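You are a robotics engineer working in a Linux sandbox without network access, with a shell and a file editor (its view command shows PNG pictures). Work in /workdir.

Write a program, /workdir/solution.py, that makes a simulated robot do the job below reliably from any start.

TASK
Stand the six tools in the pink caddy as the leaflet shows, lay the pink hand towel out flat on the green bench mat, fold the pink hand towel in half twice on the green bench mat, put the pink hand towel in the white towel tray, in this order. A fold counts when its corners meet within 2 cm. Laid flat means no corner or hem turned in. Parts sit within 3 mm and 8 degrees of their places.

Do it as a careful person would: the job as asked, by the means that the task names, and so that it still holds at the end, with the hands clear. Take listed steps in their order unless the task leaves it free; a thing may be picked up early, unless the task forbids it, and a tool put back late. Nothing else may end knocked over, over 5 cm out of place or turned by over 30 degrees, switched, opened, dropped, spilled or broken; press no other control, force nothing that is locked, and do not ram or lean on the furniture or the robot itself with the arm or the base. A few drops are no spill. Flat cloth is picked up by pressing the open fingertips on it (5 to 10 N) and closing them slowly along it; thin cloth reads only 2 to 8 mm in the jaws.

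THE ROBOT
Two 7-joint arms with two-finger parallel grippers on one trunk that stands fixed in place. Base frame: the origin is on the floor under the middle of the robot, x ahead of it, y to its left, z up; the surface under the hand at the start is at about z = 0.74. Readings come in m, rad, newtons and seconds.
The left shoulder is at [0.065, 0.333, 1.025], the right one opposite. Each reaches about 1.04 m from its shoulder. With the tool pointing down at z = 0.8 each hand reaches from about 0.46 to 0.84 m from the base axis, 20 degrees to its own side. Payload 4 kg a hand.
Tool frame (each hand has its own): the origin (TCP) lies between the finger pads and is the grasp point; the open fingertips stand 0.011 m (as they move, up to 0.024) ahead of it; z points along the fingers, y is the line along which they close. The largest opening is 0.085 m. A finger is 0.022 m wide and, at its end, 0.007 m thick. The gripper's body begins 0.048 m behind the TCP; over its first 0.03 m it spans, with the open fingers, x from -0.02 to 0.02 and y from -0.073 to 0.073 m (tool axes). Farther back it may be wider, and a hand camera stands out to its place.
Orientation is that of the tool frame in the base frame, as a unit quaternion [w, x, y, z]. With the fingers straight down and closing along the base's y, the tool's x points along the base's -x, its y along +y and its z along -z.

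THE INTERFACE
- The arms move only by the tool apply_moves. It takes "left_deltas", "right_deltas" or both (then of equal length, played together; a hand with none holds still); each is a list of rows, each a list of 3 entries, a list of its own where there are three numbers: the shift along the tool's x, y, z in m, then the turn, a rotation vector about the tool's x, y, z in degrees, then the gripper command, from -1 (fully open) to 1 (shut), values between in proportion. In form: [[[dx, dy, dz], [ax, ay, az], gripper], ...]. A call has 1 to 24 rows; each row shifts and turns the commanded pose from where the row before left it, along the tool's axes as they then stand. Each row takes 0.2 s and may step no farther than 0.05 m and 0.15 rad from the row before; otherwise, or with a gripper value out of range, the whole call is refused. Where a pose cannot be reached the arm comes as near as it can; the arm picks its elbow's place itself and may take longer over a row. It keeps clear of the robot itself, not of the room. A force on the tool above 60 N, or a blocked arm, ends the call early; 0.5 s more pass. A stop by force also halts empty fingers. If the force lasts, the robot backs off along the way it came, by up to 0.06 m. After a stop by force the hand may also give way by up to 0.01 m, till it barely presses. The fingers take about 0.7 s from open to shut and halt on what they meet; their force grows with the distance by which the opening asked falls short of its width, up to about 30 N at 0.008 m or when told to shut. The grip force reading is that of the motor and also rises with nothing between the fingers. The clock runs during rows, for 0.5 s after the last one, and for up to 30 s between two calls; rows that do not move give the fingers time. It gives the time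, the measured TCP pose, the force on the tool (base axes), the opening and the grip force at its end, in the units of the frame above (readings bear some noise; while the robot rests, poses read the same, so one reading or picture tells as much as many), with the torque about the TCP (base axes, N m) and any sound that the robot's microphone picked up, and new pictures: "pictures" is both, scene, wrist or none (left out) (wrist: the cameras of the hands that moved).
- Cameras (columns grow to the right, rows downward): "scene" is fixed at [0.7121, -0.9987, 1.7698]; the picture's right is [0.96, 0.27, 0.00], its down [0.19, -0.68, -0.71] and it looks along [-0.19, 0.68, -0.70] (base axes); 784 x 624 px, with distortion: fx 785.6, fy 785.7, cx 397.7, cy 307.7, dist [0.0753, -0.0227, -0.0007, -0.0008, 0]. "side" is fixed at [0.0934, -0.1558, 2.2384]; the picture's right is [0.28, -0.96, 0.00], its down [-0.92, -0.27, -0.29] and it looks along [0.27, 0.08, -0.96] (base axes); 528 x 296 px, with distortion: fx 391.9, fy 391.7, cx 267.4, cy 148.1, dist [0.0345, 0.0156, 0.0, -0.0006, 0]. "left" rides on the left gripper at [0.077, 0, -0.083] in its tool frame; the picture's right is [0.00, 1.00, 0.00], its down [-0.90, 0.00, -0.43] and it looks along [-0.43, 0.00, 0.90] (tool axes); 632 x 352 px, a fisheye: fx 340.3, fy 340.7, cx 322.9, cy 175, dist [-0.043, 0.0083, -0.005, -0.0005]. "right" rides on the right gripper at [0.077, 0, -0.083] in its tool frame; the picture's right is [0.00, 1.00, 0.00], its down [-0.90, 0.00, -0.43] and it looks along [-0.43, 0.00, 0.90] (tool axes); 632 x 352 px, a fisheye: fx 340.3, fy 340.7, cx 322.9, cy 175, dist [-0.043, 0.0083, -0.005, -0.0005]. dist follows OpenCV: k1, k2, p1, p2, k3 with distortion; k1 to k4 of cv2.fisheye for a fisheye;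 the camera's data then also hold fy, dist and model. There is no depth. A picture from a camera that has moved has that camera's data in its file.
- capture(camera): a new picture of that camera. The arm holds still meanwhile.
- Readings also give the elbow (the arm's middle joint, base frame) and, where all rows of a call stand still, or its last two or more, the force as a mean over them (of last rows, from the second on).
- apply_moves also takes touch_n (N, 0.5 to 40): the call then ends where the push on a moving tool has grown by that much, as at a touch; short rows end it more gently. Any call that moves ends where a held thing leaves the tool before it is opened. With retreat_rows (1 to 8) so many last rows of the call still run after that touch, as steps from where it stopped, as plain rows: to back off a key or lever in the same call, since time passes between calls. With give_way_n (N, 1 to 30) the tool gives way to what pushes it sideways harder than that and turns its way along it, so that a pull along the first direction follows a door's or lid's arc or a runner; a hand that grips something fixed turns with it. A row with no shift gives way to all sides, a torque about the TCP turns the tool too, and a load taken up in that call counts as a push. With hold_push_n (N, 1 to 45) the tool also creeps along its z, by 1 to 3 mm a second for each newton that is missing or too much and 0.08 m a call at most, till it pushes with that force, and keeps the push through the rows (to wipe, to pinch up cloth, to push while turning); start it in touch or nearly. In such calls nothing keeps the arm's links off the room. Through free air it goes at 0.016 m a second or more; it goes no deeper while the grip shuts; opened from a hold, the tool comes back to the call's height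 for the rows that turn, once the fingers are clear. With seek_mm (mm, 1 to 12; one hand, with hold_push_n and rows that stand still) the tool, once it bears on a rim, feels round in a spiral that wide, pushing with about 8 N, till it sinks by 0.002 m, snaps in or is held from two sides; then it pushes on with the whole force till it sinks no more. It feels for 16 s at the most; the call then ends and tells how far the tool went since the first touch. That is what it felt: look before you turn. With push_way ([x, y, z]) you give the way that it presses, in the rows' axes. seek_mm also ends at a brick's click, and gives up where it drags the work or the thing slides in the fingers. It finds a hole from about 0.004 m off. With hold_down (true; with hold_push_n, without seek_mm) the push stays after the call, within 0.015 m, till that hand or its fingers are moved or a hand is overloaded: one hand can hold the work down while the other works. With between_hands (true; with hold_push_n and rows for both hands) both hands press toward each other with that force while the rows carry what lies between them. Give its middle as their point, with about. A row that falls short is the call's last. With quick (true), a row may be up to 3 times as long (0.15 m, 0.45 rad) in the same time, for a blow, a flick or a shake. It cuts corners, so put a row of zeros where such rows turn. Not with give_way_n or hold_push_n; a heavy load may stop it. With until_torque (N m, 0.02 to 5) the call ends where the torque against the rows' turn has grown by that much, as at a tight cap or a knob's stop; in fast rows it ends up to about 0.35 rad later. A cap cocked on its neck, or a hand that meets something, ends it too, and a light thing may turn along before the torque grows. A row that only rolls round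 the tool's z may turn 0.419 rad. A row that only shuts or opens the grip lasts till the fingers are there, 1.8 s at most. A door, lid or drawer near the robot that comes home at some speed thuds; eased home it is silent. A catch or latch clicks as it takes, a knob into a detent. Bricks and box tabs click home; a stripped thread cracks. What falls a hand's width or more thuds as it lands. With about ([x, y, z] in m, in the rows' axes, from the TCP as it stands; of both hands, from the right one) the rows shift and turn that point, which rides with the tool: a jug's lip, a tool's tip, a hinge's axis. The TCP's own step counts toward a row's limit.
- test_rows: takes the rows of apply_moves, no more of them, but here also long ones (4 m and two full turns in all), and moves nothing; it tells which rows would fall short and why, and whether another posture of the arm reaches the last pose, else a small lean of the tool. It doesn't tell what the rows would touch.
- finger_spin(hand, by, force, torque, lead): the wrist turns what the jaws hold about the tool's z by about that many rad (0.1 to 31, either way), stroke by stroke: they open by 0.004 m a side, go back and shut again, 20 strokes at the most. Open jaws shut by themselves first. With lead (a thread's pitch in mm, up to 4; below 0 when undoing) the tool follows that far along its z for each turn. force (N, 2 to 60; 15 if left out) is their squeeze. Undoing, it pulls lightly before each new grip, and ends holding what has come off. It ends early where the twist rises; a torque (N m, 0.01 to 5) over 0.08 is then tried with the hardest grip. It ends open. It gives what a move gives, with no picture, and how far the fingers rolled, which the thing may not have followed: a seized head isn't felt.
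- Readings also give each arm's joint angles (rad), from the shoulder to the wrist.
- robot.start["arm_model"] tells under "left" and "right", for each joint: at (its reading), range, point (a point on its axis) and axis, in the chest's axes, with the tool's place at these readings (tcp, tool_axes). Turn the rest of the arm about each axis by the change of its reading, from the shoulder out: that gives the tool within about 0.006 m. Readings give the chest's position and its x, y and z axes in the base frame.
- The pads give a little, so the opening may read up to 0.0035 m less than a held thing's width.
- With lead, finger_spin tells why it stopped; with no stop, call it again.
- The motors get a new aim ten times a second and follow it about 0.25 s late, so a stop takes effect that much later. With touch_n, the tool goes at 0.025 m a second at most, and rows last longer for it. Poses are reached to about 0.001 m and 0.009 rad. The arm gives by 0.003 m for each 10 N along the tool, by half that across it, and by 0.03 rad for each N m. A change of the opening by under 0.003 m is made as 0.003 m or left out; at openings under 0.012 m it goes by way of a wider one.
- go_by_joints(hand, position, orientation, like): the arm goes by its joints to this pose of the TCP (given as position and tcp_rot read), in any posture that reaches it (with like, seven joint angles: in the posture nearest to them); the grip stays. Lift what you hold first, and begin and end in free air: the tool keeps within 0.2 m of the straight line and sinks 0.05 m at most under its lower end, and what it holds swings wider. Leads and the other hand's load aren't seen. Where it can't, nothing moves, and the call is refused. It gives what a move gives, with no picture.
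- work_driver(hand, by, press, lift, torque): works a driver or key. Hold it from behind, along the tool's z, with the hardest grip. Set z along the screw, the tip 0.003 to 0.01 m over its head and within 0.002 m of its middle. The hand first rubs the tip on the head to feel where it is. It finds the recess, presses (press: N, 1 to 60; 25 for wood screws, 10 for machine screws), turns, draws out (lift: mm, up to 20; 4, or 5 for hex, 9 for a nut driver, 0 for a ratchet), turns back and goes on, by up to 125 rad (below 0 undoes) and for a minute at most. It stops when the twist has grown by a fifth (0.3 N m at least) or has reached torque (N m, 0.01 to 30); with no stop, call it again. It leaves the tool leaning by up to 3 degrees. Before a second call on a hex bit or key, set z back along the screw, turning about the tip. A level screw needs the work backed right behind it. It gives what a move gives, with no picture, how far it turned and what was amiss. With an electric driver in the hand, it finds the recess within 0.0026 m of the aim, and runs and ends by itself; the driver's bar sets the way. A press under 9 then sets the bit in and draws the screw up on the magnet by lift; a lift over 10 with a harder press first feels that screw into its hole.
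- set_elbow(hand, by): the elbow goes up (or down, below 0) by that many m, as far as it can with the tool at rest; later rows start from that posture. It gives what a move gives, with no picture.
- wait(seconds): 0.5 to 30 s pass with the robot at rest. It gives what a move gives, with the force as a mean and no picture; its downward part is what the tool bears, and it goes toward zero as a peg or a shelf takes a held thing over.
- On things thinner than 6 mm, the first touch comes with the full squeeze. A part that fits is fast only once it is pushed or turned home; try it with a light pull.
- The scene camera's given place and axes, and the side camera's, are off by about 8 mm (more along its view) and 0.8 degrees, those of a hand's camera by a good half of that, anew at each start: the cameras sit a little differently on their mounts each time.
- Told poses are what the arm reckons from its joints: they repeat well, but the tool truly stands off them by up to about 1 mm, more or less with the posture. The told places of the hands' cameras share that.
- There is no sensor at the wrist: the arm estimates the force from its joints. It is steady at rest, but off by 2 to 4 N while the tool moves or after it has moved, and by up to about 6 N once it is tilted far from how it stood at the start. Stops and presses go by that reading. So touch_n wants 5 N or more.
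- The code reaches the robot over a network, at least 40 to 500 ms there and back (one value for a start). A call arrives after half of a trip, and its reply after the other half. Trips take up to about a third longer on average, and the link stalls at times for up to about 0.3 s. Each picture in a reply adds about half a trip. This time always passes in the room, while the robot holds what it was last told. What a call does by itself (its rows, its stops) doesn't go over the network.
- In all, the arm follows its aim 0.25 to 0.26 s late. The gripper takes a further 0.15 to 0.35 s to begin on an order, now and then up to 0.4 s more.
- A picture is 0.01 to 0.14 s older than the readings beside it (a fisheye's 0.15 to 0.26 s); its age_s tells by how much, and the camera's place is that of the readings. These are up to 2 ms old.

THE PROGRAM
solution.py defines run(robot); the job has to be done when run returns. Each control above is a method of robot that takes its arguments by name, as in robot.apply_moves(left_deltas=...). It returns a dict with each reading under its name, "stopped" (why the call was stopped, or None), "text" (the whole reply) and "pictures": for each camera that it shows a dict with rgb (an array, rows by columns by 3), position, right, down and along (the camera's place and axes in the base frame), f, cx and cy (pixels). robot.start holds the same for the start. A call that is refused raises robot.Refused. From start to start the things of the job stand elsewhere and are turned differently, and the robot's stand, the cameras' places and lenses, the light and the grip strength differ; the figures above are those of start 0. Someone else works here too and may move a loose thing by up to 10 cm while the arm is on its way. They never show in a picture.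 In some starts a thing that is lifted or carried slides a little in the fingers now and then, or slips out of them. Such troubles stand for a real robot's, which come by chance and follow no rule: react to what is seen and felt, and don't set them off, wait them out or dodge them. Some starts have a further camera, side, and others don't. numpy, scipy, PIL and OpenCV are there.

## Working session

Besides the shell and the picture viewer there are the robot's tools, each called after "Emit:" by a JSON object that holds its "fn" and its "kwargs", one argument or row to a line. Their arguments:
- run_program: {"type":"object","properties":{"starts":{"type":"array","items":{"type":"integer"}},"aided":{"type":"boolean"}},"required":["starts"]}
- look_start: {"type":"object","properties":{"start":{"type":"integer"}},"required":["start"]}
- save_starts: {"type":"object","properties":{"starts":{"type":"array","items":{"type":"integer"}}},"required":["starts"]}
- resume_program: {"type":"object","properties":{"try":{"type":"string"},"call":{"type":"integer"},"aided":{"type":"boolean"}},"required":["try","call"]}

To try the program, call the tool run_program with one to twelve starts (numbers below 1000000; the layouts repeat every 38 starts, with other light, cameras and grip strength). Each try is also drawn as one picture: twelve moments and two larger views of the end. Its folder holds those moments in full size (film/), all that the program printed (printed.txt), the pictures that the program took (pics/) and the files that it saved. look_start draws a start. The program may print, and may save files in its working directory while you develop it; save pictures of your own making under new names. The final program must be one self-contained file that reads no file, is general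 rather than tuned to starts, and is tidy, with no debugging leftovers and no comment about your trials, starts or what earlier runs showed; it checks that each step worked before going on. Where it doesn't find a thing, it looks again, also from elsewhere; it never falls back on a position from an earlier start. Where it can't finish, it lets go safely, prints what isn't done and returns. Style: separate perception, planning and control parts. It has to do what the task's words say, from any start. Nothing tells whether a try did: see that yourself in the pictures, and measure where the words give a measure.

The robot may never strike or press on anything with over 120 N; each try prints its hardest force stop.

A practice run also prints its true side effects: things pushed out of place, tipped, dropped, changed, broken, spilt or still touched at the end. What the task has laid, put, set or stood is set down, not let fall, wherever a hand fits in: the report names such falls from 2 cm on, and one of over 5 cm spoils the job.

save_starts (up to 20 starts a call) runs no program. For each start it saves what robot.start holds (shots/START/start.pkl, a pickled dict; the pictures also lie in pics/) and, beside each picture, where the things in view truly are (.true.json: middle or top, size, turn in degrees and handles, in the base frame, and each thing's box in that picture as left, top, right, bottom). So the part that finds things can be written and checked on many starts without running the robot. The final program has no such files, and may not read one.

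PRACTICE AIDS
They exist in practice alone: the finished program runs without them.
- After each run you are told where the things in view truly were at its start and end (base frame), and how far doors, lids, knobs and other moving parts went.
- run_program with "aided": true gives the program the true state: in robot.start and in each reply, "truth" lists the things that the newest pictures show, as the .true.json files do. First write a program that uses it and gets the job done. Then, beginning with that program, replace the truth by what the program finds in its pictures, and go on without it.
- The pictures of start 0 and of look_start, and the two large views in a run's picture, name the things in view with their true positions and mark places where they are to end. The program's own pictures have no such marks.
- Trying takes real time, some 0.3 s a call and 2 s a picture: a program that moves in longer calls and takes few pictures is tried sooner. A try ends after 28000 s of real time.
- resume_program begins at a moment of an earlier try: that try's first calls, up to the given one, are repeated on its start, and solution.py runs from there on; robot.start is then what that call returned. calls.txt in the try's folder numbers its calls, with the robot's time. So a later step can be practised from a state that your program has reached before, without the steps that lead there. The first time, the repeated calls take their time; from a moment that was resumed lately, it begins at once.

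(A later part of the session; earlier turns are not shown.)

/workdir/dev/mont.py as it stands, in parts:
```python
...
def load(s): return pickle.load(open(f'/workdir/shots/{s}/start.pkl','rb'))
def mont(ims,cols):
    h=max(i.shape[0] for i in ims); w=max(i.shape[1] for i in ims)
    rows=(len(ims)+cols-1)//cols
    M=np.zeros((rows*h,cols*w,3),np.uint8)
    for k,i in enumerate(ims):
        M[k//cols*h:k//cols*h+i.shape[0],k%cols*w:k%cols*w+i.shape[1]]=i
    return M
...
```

View /workdir/view/scenes0.png

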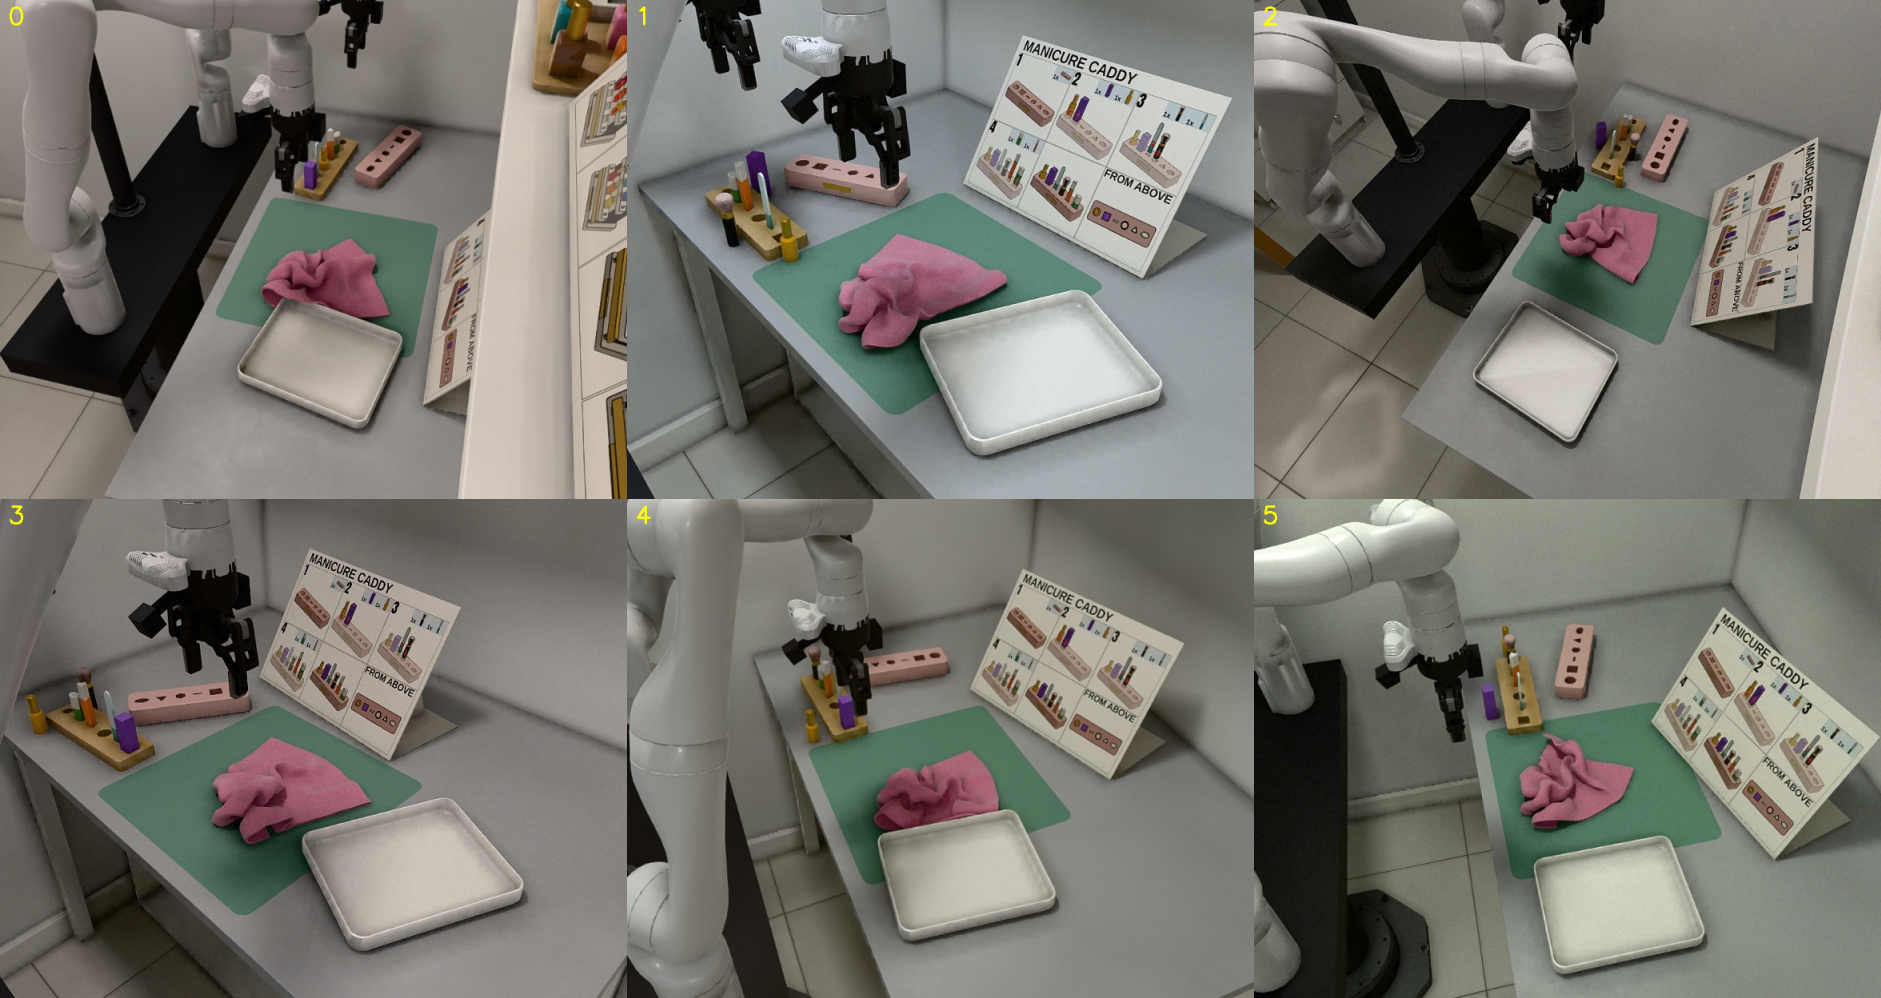

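View /workdir/view/scenes6.png

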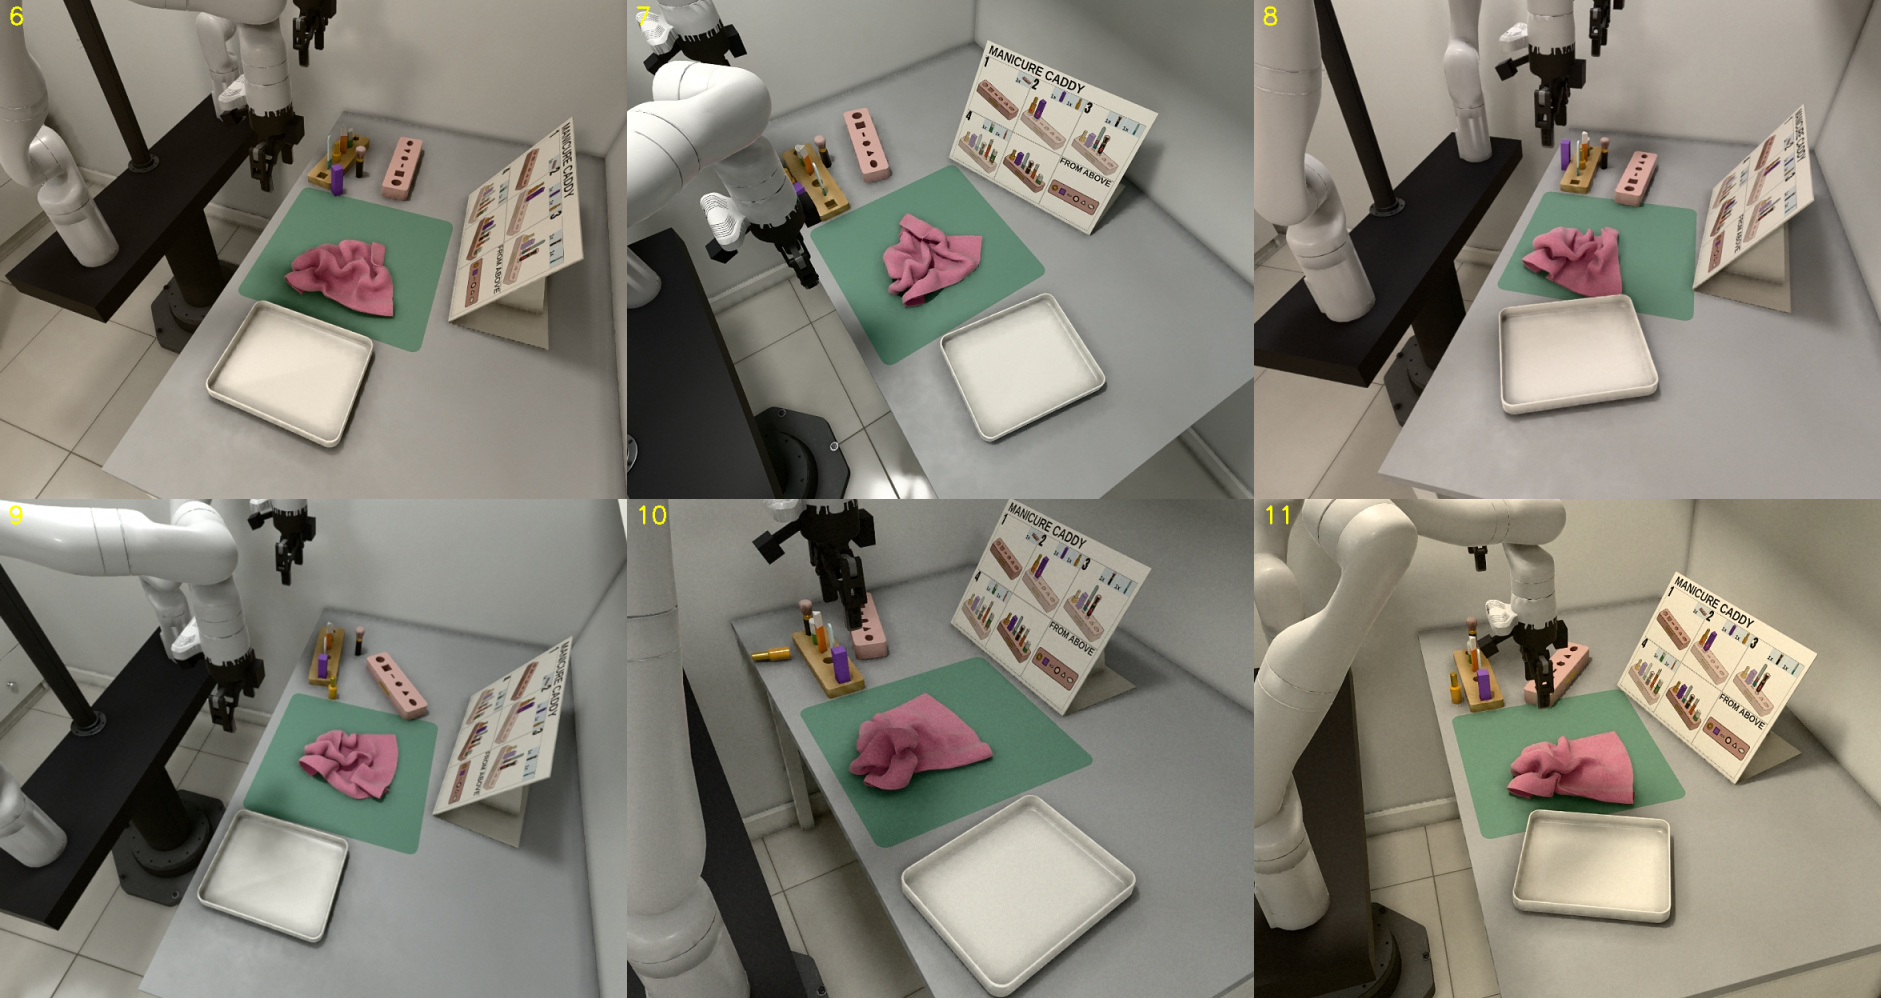

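View /workdir/view/scenes12.png

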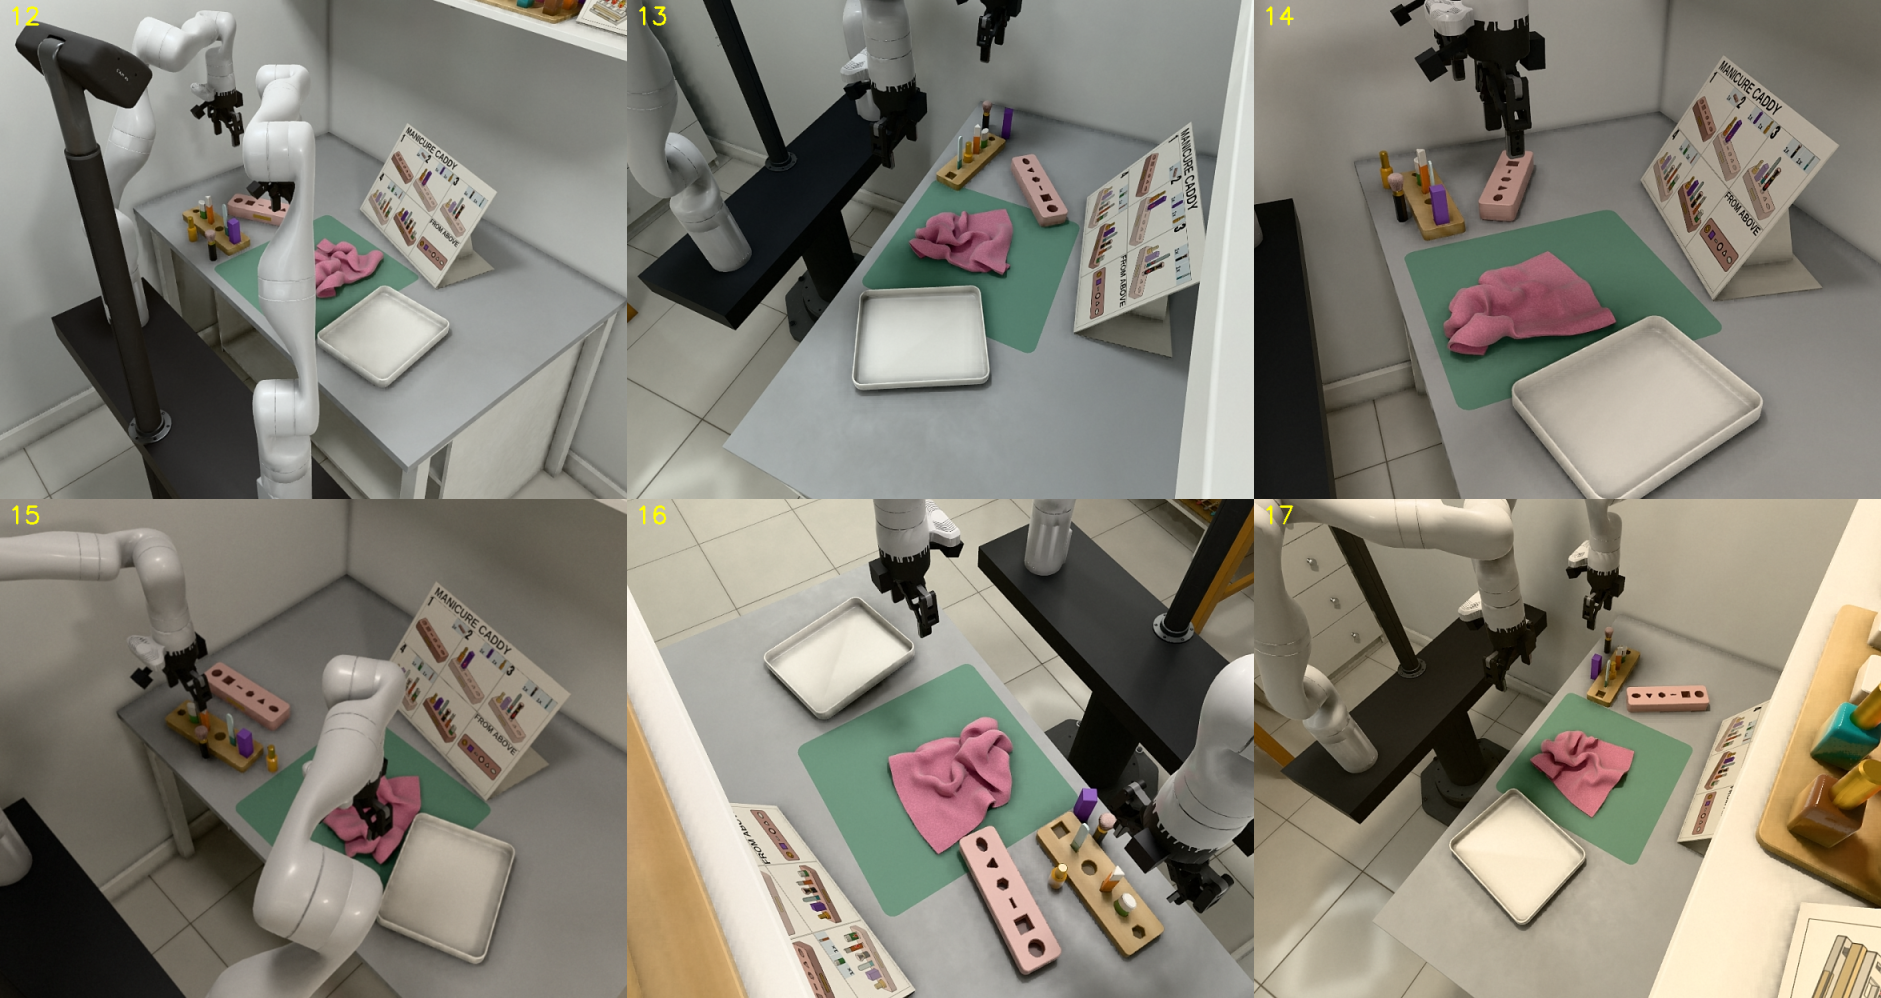

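View /workdir/view/scenes18.png

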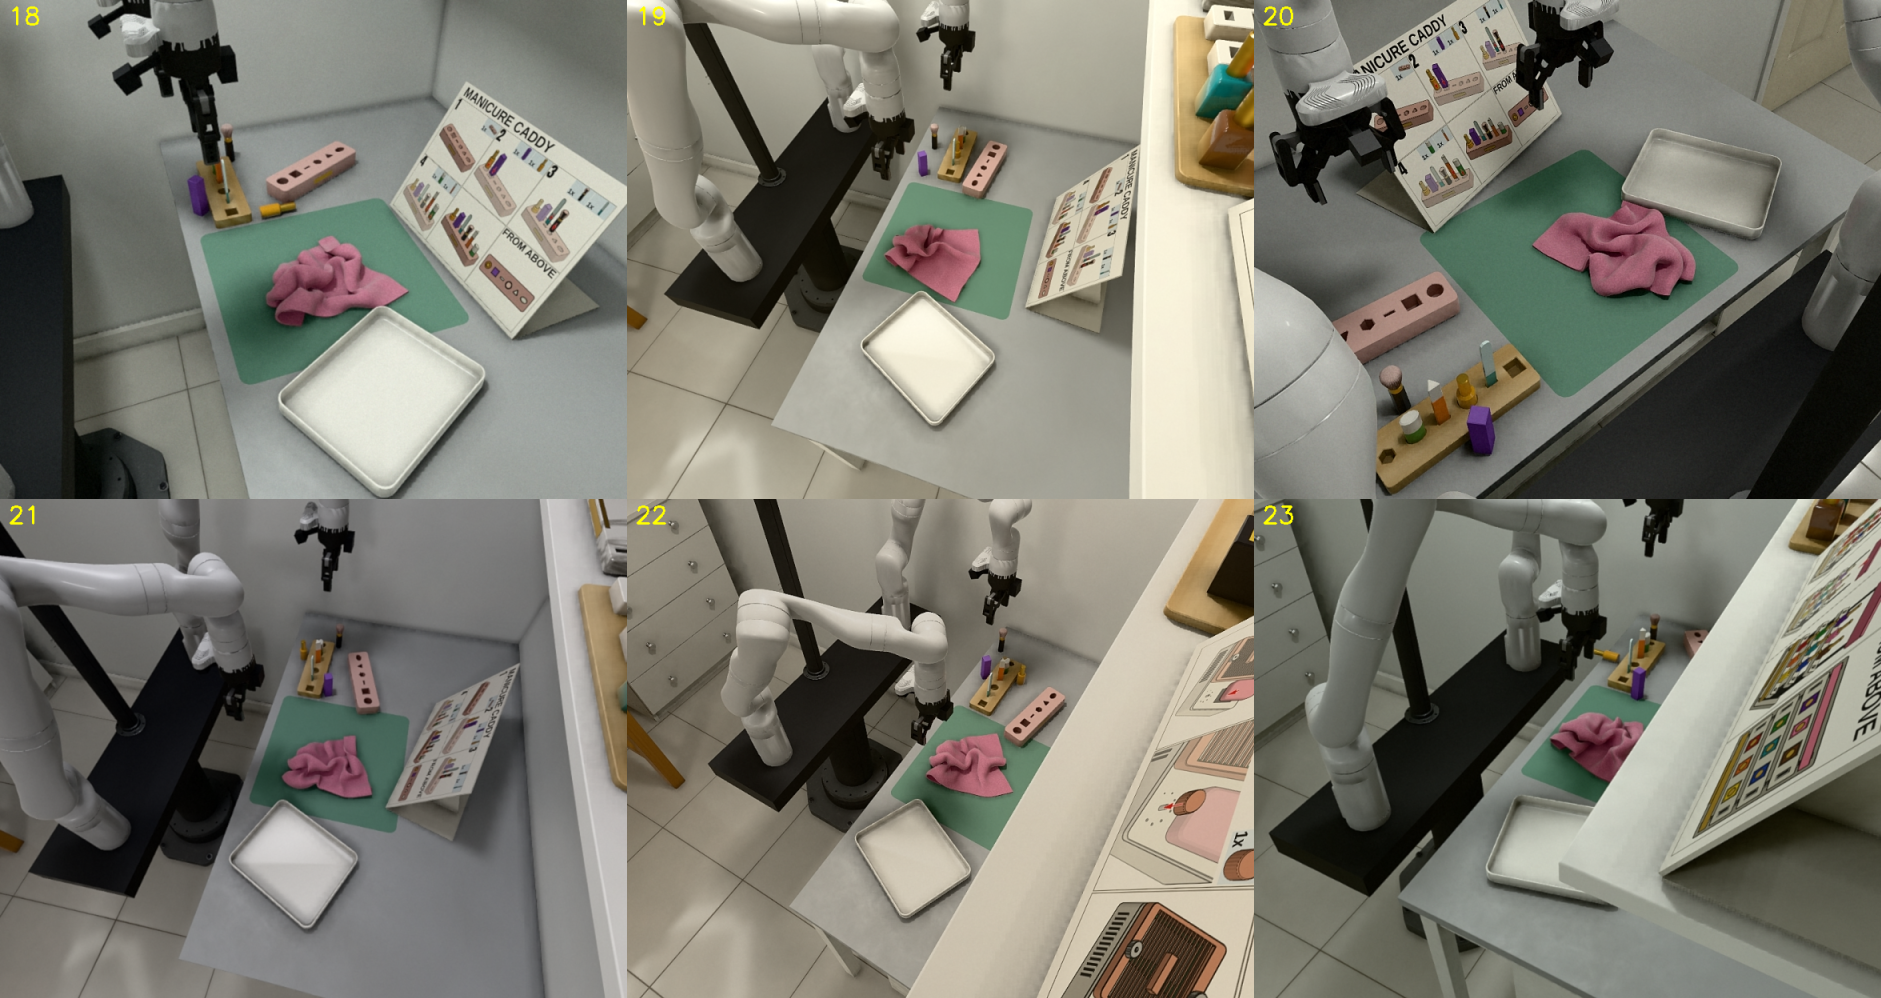

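```bash
cd /workdir; cat > dev/tab.py <<'E'
import json,pickle,glob,numpy as np,os
def truth(s):
    T={}
    for f in glob.glob(f'/workdir/shots/{s}/pics/*.true.json'):
        for t in json.load(open(f))['things']: T[t['name']]=t
    return T
if __name__=='__main__':
  for s in sorted(int(x) for x in os.listdir('/workdir/shots')):
    d=pickle.load(open(f'/workdir/shots/{s}/start.pkl','rb'))
    T=truth(s)
    o=f"{s:2d} {'S' if 'side' in d['pictures'] else '-'} mat{T['green bench mat']['top'][:2]} tray{T['towel tray']['top'][:2]}{T['towel tray']['yaw']:.0f} cad{T['manicure caddy']['centre'][:2]}{T['manicure caddy']['yaw']:.0f} "
    b=T['left manicure caddy parts board']; o+=f"brd{b['centre'][:2]}{b['yaw']:.0f} "
    for n in ['almond oil bottle','shine block','glass nail file','dusting brush','corrector pen','balm stick']:
        t=T.get(n)
        if t is None: o+=n+'? '; continue
        if t['foot_top_z'][0]<0.742 or t['tilt']: o+=f"{n.split()[-1]}{t['centre'][:2]}{'LIE%d'%t['yaw'] if t['tilt'] else ''} "
    ex=set(T)-{'almond oil bottle','shine block','glass nail file','dusting brush','corrector pen','balm stick','green bench mat','towel tray','manicure caddy','left manicure caddy parts board','white towel tray','pink hand towel'}
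    print(o.replace(', ',','),ex or '')
E
python3 dev/tab.py
```

```text
 0 S mat[0.488,-0.07] tray[0.527,-0.32]-100 cad[0.533,0.343]-109 brd[0.385,0.267]-99 brush[0.293,0.296]  
 1 S mat[0.638,-0.12] tray[0.624,-0.375]-110 cad[0.704,0.212]-62 brd[0.508,0.21]-90 bottle[0.503,0.072] block[0.565,0.293] brush[0.449,0.173]  
 2 S mat[0.638,-0.02] tray[0.631,-0.383]-94 cad[0.634,0.36]92 brd[0.508,0.31]-90 bottle[0.563,0.181] block[0.45,0.292] brush[0.558,0.289]  
 3 S mat[0.638,-0.12] tray[0.656,-0.426]-115 cad[0.706,0.182]149 brd[0.52,0.221]-86 bottle[0.453,0.327] brush[0.563,0.326]  
 4 S mat[0.538,0.03] tray[0.492,-0.213]-98 cad[0.609,0.422]173 brd[0.422,0.348]-87 bottle[0.35,0.253]  
 5 S mat[0.688,-0.07] tray[0.65,-0.36]-91 cad[0.732,0.298]70 brd[0.574,0.222]-92 bottle[0.576,0.391] block[0.502,0.172]  
 6 S mat[0.638,-0.12] tray[0.626,-0.44]-91 cad[0.671,0.234]93 brd[0.486,0.217]-99 block[0.525,0.085] brush[0.56,0.175]  
 7 S mat[0.638,0.08] tray[0.659,-0.255]-98 cad[0.675,0.449]-104 brd[0.508,0.41]-90 bottle[0.449,0.415] block[0.452,0.342] brush[0.56,0.452]  
 8 S mat[0.538,-0.02] tray[0.532,-0.347]-68 cad[0.575,0.276]84 brd[0.408,0.31]-90 block[0.355,0.313] brush[0.467,0.341]  
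 9 S mat[0.638,0.08] tray[0.566,-0.244]-91 cad[0.705,0.374]-50 brd[0.481,0.449]-82 bottle[0.541,0.294] brush[0.567,0.494]  
10 S mat[0.538,-0.02] tray[0.472,-0.375]-80 cad[0.561,0.396]-105 brd[0.436,0.307]-91 bottle[0.338,0.382]LIE-105  
11 S mat[0.588,-0.07] tray[0.559,-0.391]-113 cad[0.657,0.207]49 brd[0.464,0.255]-89 bottle[0.402,0.188] brush[0.482,0.397]  
12 S mat[0.538,0.18] tray[0.509,-0.12]-83 cad[0.592,0.485]-60 brd[0.428,0.517]-88 bottle[0.356,0.526] brush[0.352,0.409]  
13 S mat[0.588,-0.07] tray[0.573,-0.33]-62 cad[0.659,0.189]129 brd[0.447,0.237]-102 block[0.493,0.396] brush[0.424,0.398]  
14 S mat[0.538,-0.02] tray[0.543,-0.302]-78 cad[0.577,0.325]-120 brd[0.411,0.328]-89 bottle[0.351,0.444] brush[0.351,0.297]  
15 S mat[0.688,-0.07] tray[0.675,-0.317]-67 cad[0.703,0.353]-82 brd[0.571,0.312]-80 bottle[0.615,0.149] brush[0.525,0.283]  
16 S mat[0.588,0.03] tray[0.617,-0.324]-78 cad[0.607,0.305]-96 brd[0.458,0.36]-90 bottle[0.516,0.324] block[0.4,0.248] brush[0.406,0.301]  
17 S mat[0.638,-0.02] tray[0.589,-0.331]-103 cad[0.709,0.288]-148 brd[0.524,0.304]-87 block[0.472,0.274] brush[0.45,0.396]  
18 S mat[0.638,-0.07] tray[0.633,-0.356]-62 cad[0.724,0.253]26 brd[0.508,0.26]-90 bottle[0.607,0.149]LIE-180 block[0.448,0.208] brush[0.556,0.395]  
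19 S mat[0.588,-0.07] tray[0.627,-0.415]-117 cad[0.609,0.243]-98 brd[0.5,0.291]-89 block[0.41,0.176] brush[0.407,0.31]  
20 S mat[0.438,-0.12] tray[0.415,-0.416]-62 cad[0.5,0.222]86 brd[0.308,0.21]-90 block[0.248,0.203] brush[0.368,0.261]  {'manicure caddy leaflet'}
21 S mat[0.588,0.03] tray[0.548,-0.299]-115 cad[0.625,0.325]109 brd[0.458,0.36]-90 bottle[0.4,0.407] block[0.518,0.265] brush[0.511,0.49]  
22 S mat[0.638,-0.07] tray[0.595,-0.395]-115 cad[0.675,0.201]79 brd[0.508,0.26]-90 bottle[0.566,0.322] block[0.45,0.283] brush[0.438,0.422]  
23 S mat[0.488,0.13] tray[0.479,-0.223]-76 cad[0.523,0.567]123 brd[0.358,0.46]-90 bottle[0.257,0.461]LIE90 block[0.413,0.329] brush[0.35,0.597]  
24 S mat[0.538,-0.12] tray[0.507,-0.337]-84 cad[0.573,0.343]90 brd[0.42,0.225]-94 bottle[0.352,0.248] brush[0.466,0.127]  {'manicure caddy leaflet'}
25 S mat[0.538,-0.02] tray[0.564,-0.352]-112 cad[0.59,0.284]49 brd[0.369,0.296]-87 bottle[0.352,0.442]  
26 S mat[0.488,-0.07] tray[0.474,-0.334]-118 cad[0.549,0.162]170 brd[0.325,0.221]-85 bottle[0.372,0.308] block[0.379,0.231]  {'manicure caddy leaflet'}
27 S mat[0.488,0.03] tray[0.48,-0.206]-104 cad[0.549,0.468]-19 brd[0.362,0.361]-88 bottle[0.299,0.432] block[0.423,0.326]  
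```

```bash
cd /workdir; python3 - <<'E'
import sys; sys.path.insert(0,'dev')
from tab import *; from mont import *
print(truth(20)['manicure caddy leaflet'],truth(24)['manicure caddy leaflet'])
im=load(1)['pictures']['scene']['rgb'][...,::-1]
a=cv2.resize(im[30:360,410:770],None,fx=3.2,fy=3.2,interpolation=cv2.INTER_CUBIC)
cv2.imwrite('view/leaf.png',a)
ims=[]
for s in [1,2,3,5,10,13,16,18,23]:
    d=load(s); im=d['pictures']['left']['rgb'][...,::-1].copy()
    cv2.putText(im,str(s),(10,30),0,1,(0,255,255),2); ims.append(im)
cv2.imwrite('view/lefts.png',mont(ims,3))
E
```

```text
{'name': 'manicure caddy leaflet', 'centre': [0.788, -0.12, 0.873], 'size': [0.42, 0.193, 0.265], 'yaw': -72.0, 'tilt': 0, 'foot_top_z': [0.74, 1.005], 'box': [-1, 184, 288, 453]} {'name': 'manicure caddy leaflet', 'centre': [0.875, -0.037, 0.873], 'size': [0.42, 0.193, 0.265], 'yaw': -74.0, 'tilt': 0, 'foot_top_z': [0.74, 1.005], 'box': [46, 256, 300, 499]}
```

View /workdir/view/leaf.png

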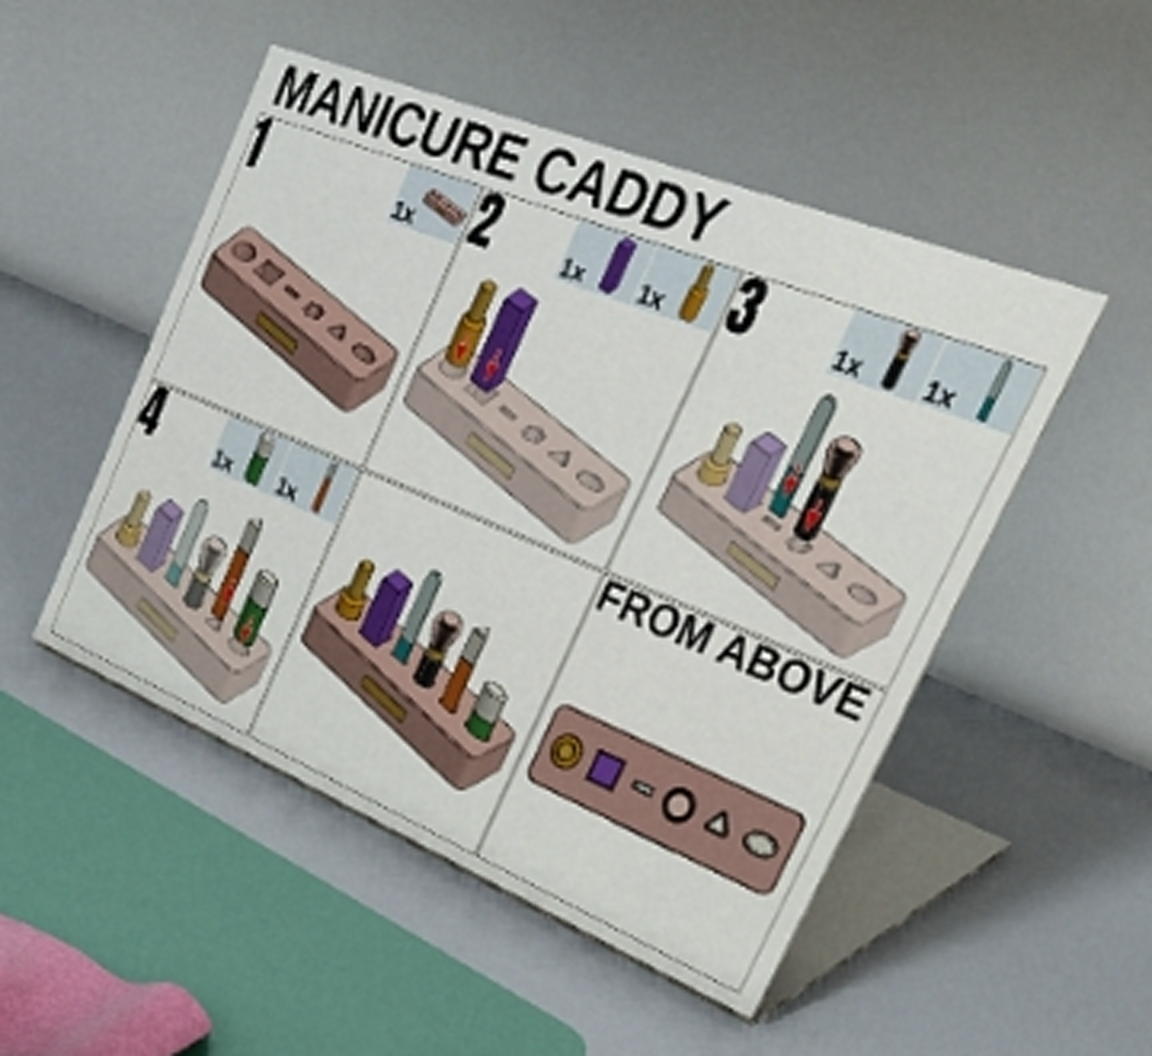

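View /workdir/view/lefts.png

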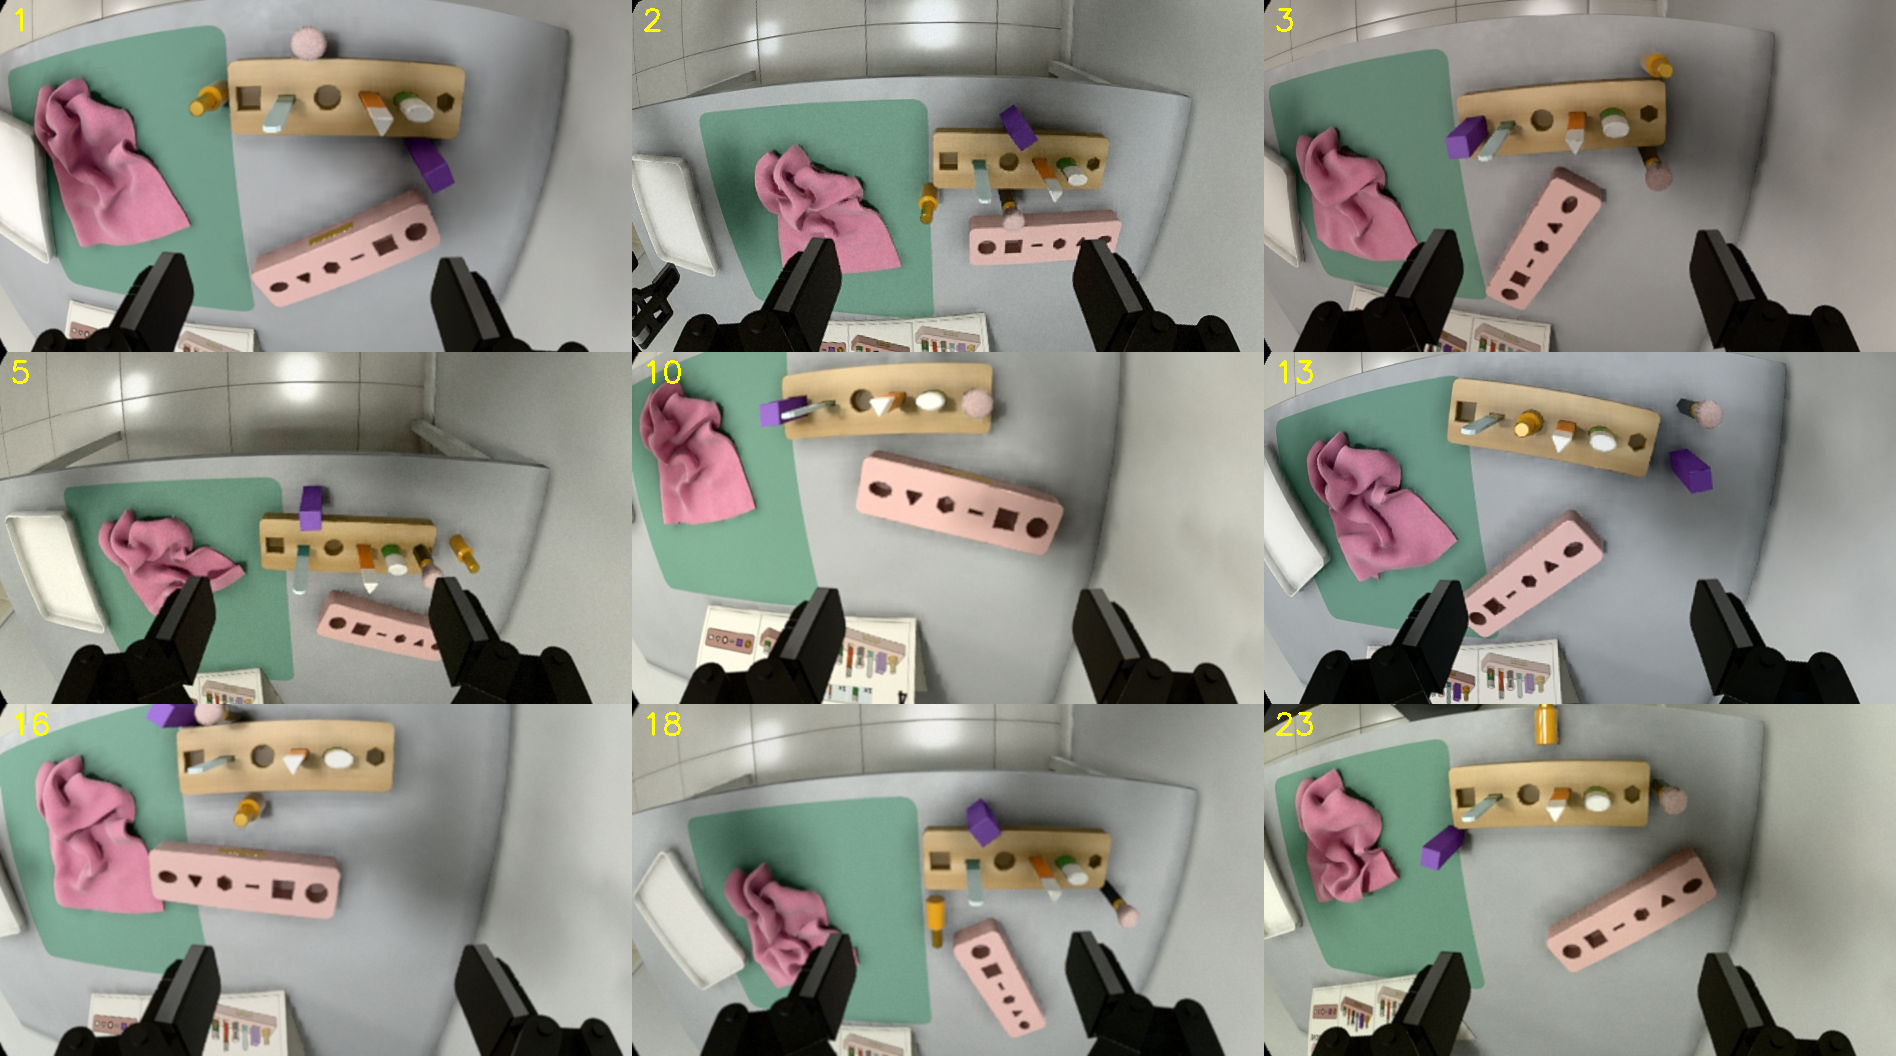

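```bash
cd /workdir; cat > dev/x_base.py <<'E'
import numpy as np, time, math
from scipy.spatial.transform import Rotation as Rot
def quat2R(q): return Rot.from_quat([q[1],q[2],q[3],q[0]]).as_matrix()
def R2quat(R):
    q=Rot.from_matrix(R).as_quat(); return [float(q[3]),float(q[0]),float(q[1]),float(q[2])]
def Rz(a): return Rot.from_euler('z',a,degrees=True).as_matrix()
def Ry(a): return Rot.from_euler('y',a,degrees=True).as_matrix()
def Rx(a): return Rot.from_euler('x',a,degrees=True).as_matrix()
DOWN=np.diag([-1.,1.,-1.])
def ori(yaw,pitch=0,roll=0): return Rz(yaw)@DOWN@Ry(pitch)@Rx(roll)
def gcmd(w): return float(np.clip(1-2*w/0.085,-1,1))
class Bot:
    def __init__(s,robot):
        s.r=robot; s.last=robot.start
        s.g={h:gcmd(s.last[h+'_gripper_width']) if s.last[h+'_gripper_width']>0.012 else 1.0 for h in('left','right')}
    def pose(s,h): return np.array(s.last[h+'_position']),quat2R(s.last[h+'_tcp_rot'])
    def rows(s,h,wps,counts):
        p,R=s.pose(h); out=[]; g=s.g[h]
        for (p1,R1,g1),n in zip(wps,counts):
            p1=p if p1 is None else np.array(p1,float); R1=R if R1 is None else R1; g1=g if g1 is None else g1
            rv=Rot.from_matrix(R.T@R1).as_rotvec()/n; dp=(p1-p)/n; dR=Rot.from_rotvec(rv).as_matrix()
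            for i in range(n):
                out.append([list(map(float,R.T@dp)),list(map(float,np.degrees(rv))),float(g+(g1-g)*(i+1)/n)]); R=R@dR
            p=p1; g=g1
        return out,g
    def count(s,h,wps,step):
        p,R=s.pose(h); c=[]
        for (p1,R1,g1) in wps:
            p1=p if p1 is None else np.array(p1,float); R1=R if R1 is None else R1
            c.append(max(1,math.ceil(np.linalg.norm(p1-p)/step),math.ceil(Rot.from_matrix(R.T@R1).magnitude()/0.145))); p,R=p1,R1
        return c
    def go(s,left=None,right=None,step=0.045,n=None,tag='',**kw):
        W={h:w for h,w in(('left',left),('right',right)) if w}
        counts=np.max([s.count(h,w,step) for h,w in W.items()],axis=0)
        if n is not None: counts=np.maximum(counts,n)
        rows={}
        for h,w in W.items(): rows[h],s.g[h]=s.rows(h,w,counts)
        N=int(sum(counts)); pics=kw.pop('pictures',None)
        for i in range(0,N,24):
            t=time.time(); a={h+'_deltas':r[i:i+24] for h,r in rows.items()}
            if pics and i+24>=N: a['pictures']=pics
            t0=s.last['time']; s.last=s.r.apply_moves(**a,**kw)
            s.show(tag,W,t,t0)
            if s.last['stopped']: break
        return s.last
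    def show(s,tag,W,t,t0):
        L=s.last
        print(f"[{tag}] t={L['time']:.1f} dsim={L['time']-t0:.1f} real={time.time()-t:.1f} stop={L['stopped']}",*[f"\n   {h} p={L[h+'_position']} F={L[h+'_contact_force']} w={L[h+'_gripper_width']} gf={L[h+'_finger_force']} q={L[h+'_joint angles']} el={L[h+'_elbow']}" for h in W],flush=True)
        extra=[l for l in L['text'].split('\n') if not l.startswith(('left_','right_','time','chest'))]
        if extra: print('   TEXT',extra)
def things(d): 
    t=d['truth']
    if isinstance(t,dict): t=t['things']
    return {x['name']:x for x in t}
E
cat > dev/x1.py <<'E'
def run(robot):
    b=Bot(robot); T=things(robot.start)
    print([a for a in dir(robot) if not a.startswith('_')])
    c=np.array(T['manicure caddy']['centre']); bd=np.array(T['left manicure caddy parts board']['centre'])
    r=b.go(left=[([c[0]-0.02,c[1],0.95],ori(0),None)],pictures='wrist',tag='a')
    print(r['text']); print(r.keys()); print(r['truth'])
    b.go(left=[([c[0]-0.0,c[1],0.90],ori(28),None)],pictures='wrist',tag='b')
    b.go(left=[([c[0]+0.01,c[1],0.83],ori(28),None)],pictures='wrist',tag='c')
    b.go(left=[([c[0]+0.01,c[1],0.92],ori(28),None),([bd[0]+0.03,bd[1],0.92],ori(0),None)],pictures='wrist',tag='d')
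    b.go(left=[([bd[0]+0.0,bd[1],0.93],ori(0,-25),None)],pictures='wrist',tag='e')
    t=time.time(); r=robot.capture(camera='left'); print(time.time()-t, r['text'], r.keys())
    rows,_=b.rows('left',[([bd[0],bd[1],0.93],ori(90),None),([bd[0],bd[1],0.93],ori(179),None)],[1,1])
    t=time.time(); r=robot.test_rows(left_deltas=rows); print(time.time()-t,r)
    rows,_=b.rows('left',[([bd[0],bd[1],0.93],ori(-90),None),([bd[0],bd[1],0.93],ori(-179),None)],[1,1])
    t=time.time(); r=robot.test_rows(left_deltas=rows); print(time.time()-t,r)
    b.go(left=[([bd[0]+0.0,bd[1],0.95],ori(-90),None)],pictures='both',tag='f')
    b.go(left=[([bd[0]+0.0,bd[1],0.95],ori(90),None)],pictures='both',tag='g')
E
cat dev/x_base.py dev/x1.py > solution.py
```

```text
(no output)
```

Emit:
{"fn": "run_program", "kwargs": {
  "starts": [1],
  "aided": true
}}

```text
start 1: the program ran to its end; ended at 20 s after 10 calls; force stops 0; side effects: none; picture: runs/003_start1/film.png
truly, at the start (base frame, m): manicure caddy middle [0.704, 0.212, 0.76], turned -62.0 degrees; almond oil bottle middle [0.503, 0.072, 0.78], turned 151.0 degrees; shine block middle [0.565, 0.293, 0.785], turned -59.0 degrees; glass nail file middle [0.508, 0.148, 0.806], turned -90.0 degrees; dusting brush middle [0.449, 0.173, 0.789], turned 29.0 degrees; corrector pen middle [0.509, 0.23, 0.8], turned -90.0 degrees; balm stick middle [0.508, 0.27, 0.781], turned -90.0 degrees; pink hand towel middle [0.581, -0.135, 0.756], its own corners [[0.567, -0.107, 0.743], [0.521, -0.209, 0.743], [0.729, -0.183, 0.743], [0.679, 0.009, 0.745]], 47% lying open; green bench mat top [0.638, -0.12, 0.74], turned -90.0 degrees; towel tray top [0.624, -0.375, 0.744], turned -110.0 degrees; left manicure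 caddy parts board middle [0.508, 0.21, 0.752], turned -90.0 degrees; white towel tray middle [0.624, -0.375, 0.755], turned -110.0 degrees
truly, at the end (base frame, m): manicure caddy middle [0.704, 0.212, 0.76], turned -62.0 degrees; almond oil bottle middle [0.503, 0.072, 0.78], turned 151.0 degrees; shine block middle [0.565, 0.293, 0.785], turned -59.0 degrees; glass nail file middle [0.508, 0.148, 0.806], turned -90.0 degrees; dusting brush middle [0.449, 0.173, 0.789], turned 29.0 degrees; corrector pen middle [0.509, 0.23, 0.8], turned -90.0 degrees; balm stick middle [0.508, 0.27, 0.781], turned -90.0 degrees; pink hand towel middle [0.581, -0.135, 0.756], its own corners [[0.567, -0.107, 0.743], [0.521, -0.209, 0.743], [0.729, -0.183, 0.743], [0.679, 0.009, 0.745]], 47% lying open; green bench mat top [0.638, -0.12, 0.74], turned -90.0 degrees; towel tray top [0.624, -0.375, 0.744], turned -110.0 degrees; left manicure caddy parts board middle [0.508, 0.21, 0.752], turned -90.0 degrees; white towel tray middle [0.624, -0.375, 0.755], turned -110.0 degrees
 [0.565, 0.293, 0.785], 'size': [0.024, 0.024, 0.09], 'yaw': -59.0, 'tilt': 0, 'foot_top_z': [0.74, 0.83]}, {'name': 'glass nail file', 'centre': [0.508, 0.148, 0.806], 'size': [0.016, 0.004, 0.125], 'yaw': -90.0, 'tilt': 0, 'foot_top_z': [0.744, 0.869]}, {'name': 'dusting brush', 'centre': [0.449, 0.173, 0.789], 'size': [0.027, 0.027, 0.099], 'yaw': 29.0, 'tilt': 0, 'foot_top_z': [0.74, 0.839]}, {'name': 'corrector pen', 'centre': [0.509, 0.23, 0.8], 'size': [0.018, 0.016, 0.112], 'yaw': -90.0, 'tilt': 0, 'foot_top_z': [0.744, 0.856]}, {'name': 'balm stick', 'centre': [0.508, 0.27, 0.781], 'size': [0.026, 0.016, 0.074], 'yaw': -90.0, 'tilt': 0, 'foot_top_z': [0.744, 0.818]}, {'name': 'pink hand towel', 'centre':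 [0.581, -0.135, 0.756], 'corners': [[0.52, -0.057, 0.746], [0.469, -0.201, 0.758], [0.729, -0.216, 0.749], [0.679, 0.009, 0.745]], 'top_z': 0.803, 'own_corners': [[0.567, -0.107, 0.743], [0.521, -0.209, 0.743], [0.729, -0.183, 0.743], [0.679, 0.009, 0.745]], 'lies_open': 0.47}, {'name': 'green bench mat', 'top': [0.638, -0.12, 0.74], 'size': [0.4, 0.42], 'yaw': -90.0}, {'name': 'towel tray', 'top': [0.624, -0.375, 0.744], 'size': [0.209, 0.259], 'yaw': -110.0}, {'name': 'left manicure caddy parts board', 'centre': [0.508, 0.21, 0.752], 'size': [0.246, 0.08, 0.024], 'yaw': -90.0, 'tilt': 0, 'foot_top_z': [0.74, 0.764]}, {'name': 'white towel tray', 'centre': [0.624, -0.375, 0.755], 'size': [0.215, 0.265, 0.03], 'yaw': -110.0, 'tilt': 0, 'foot_top_z': [0.74, 0.77]}], 'pictures': {}}
[f] t=14.3 dsim=4.7 real=7.5 stop=stopped in row 7 (left hand): the arm was blocked (upper arm on something outside); the commanded pose is now the measured one 
   left p=[0.5084, 0.2054, 0.9504] F=[-0.6, -0.8, -1.0] w=0.0852 gf=0.0 q=[-0.482, 0.515, -1.073, 1.859, 0.689, 0.841, 3.018] el=[0.2349, 0.4322, 1.3941]
   TEXT ["left joints allow a turn about the tool's z of: [0.524, -6.283]", 'the left upper arm leant on something, up to 69 N', 'hardest press of base, trunk or arm so far: 68 N', 'stops so far: 1', 'stopped in row 7 (left hand): the arm was blocked (upper arm on something outside); the commanded pose is now the measured one']
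[g] t=19.1 dsim=4.8 real=9.5 stop=None 
   left p=[0.5077, 0.2093, 0.9506] F=[-0.4, 0.1, -0.6] w=0.0852 gf=0.0 q=[-0.052, 0.503, -0.475, 1.578, 0.246, 1.124, 1.087] el=[0.2599, 0.3459, 1.395]
   TEXT ["left joints allow a turn about the tool's z of: [2.793, -5.411]", 'hardest press of base, trunk or arm so far: 68 N', 'stops so far: 1']
```

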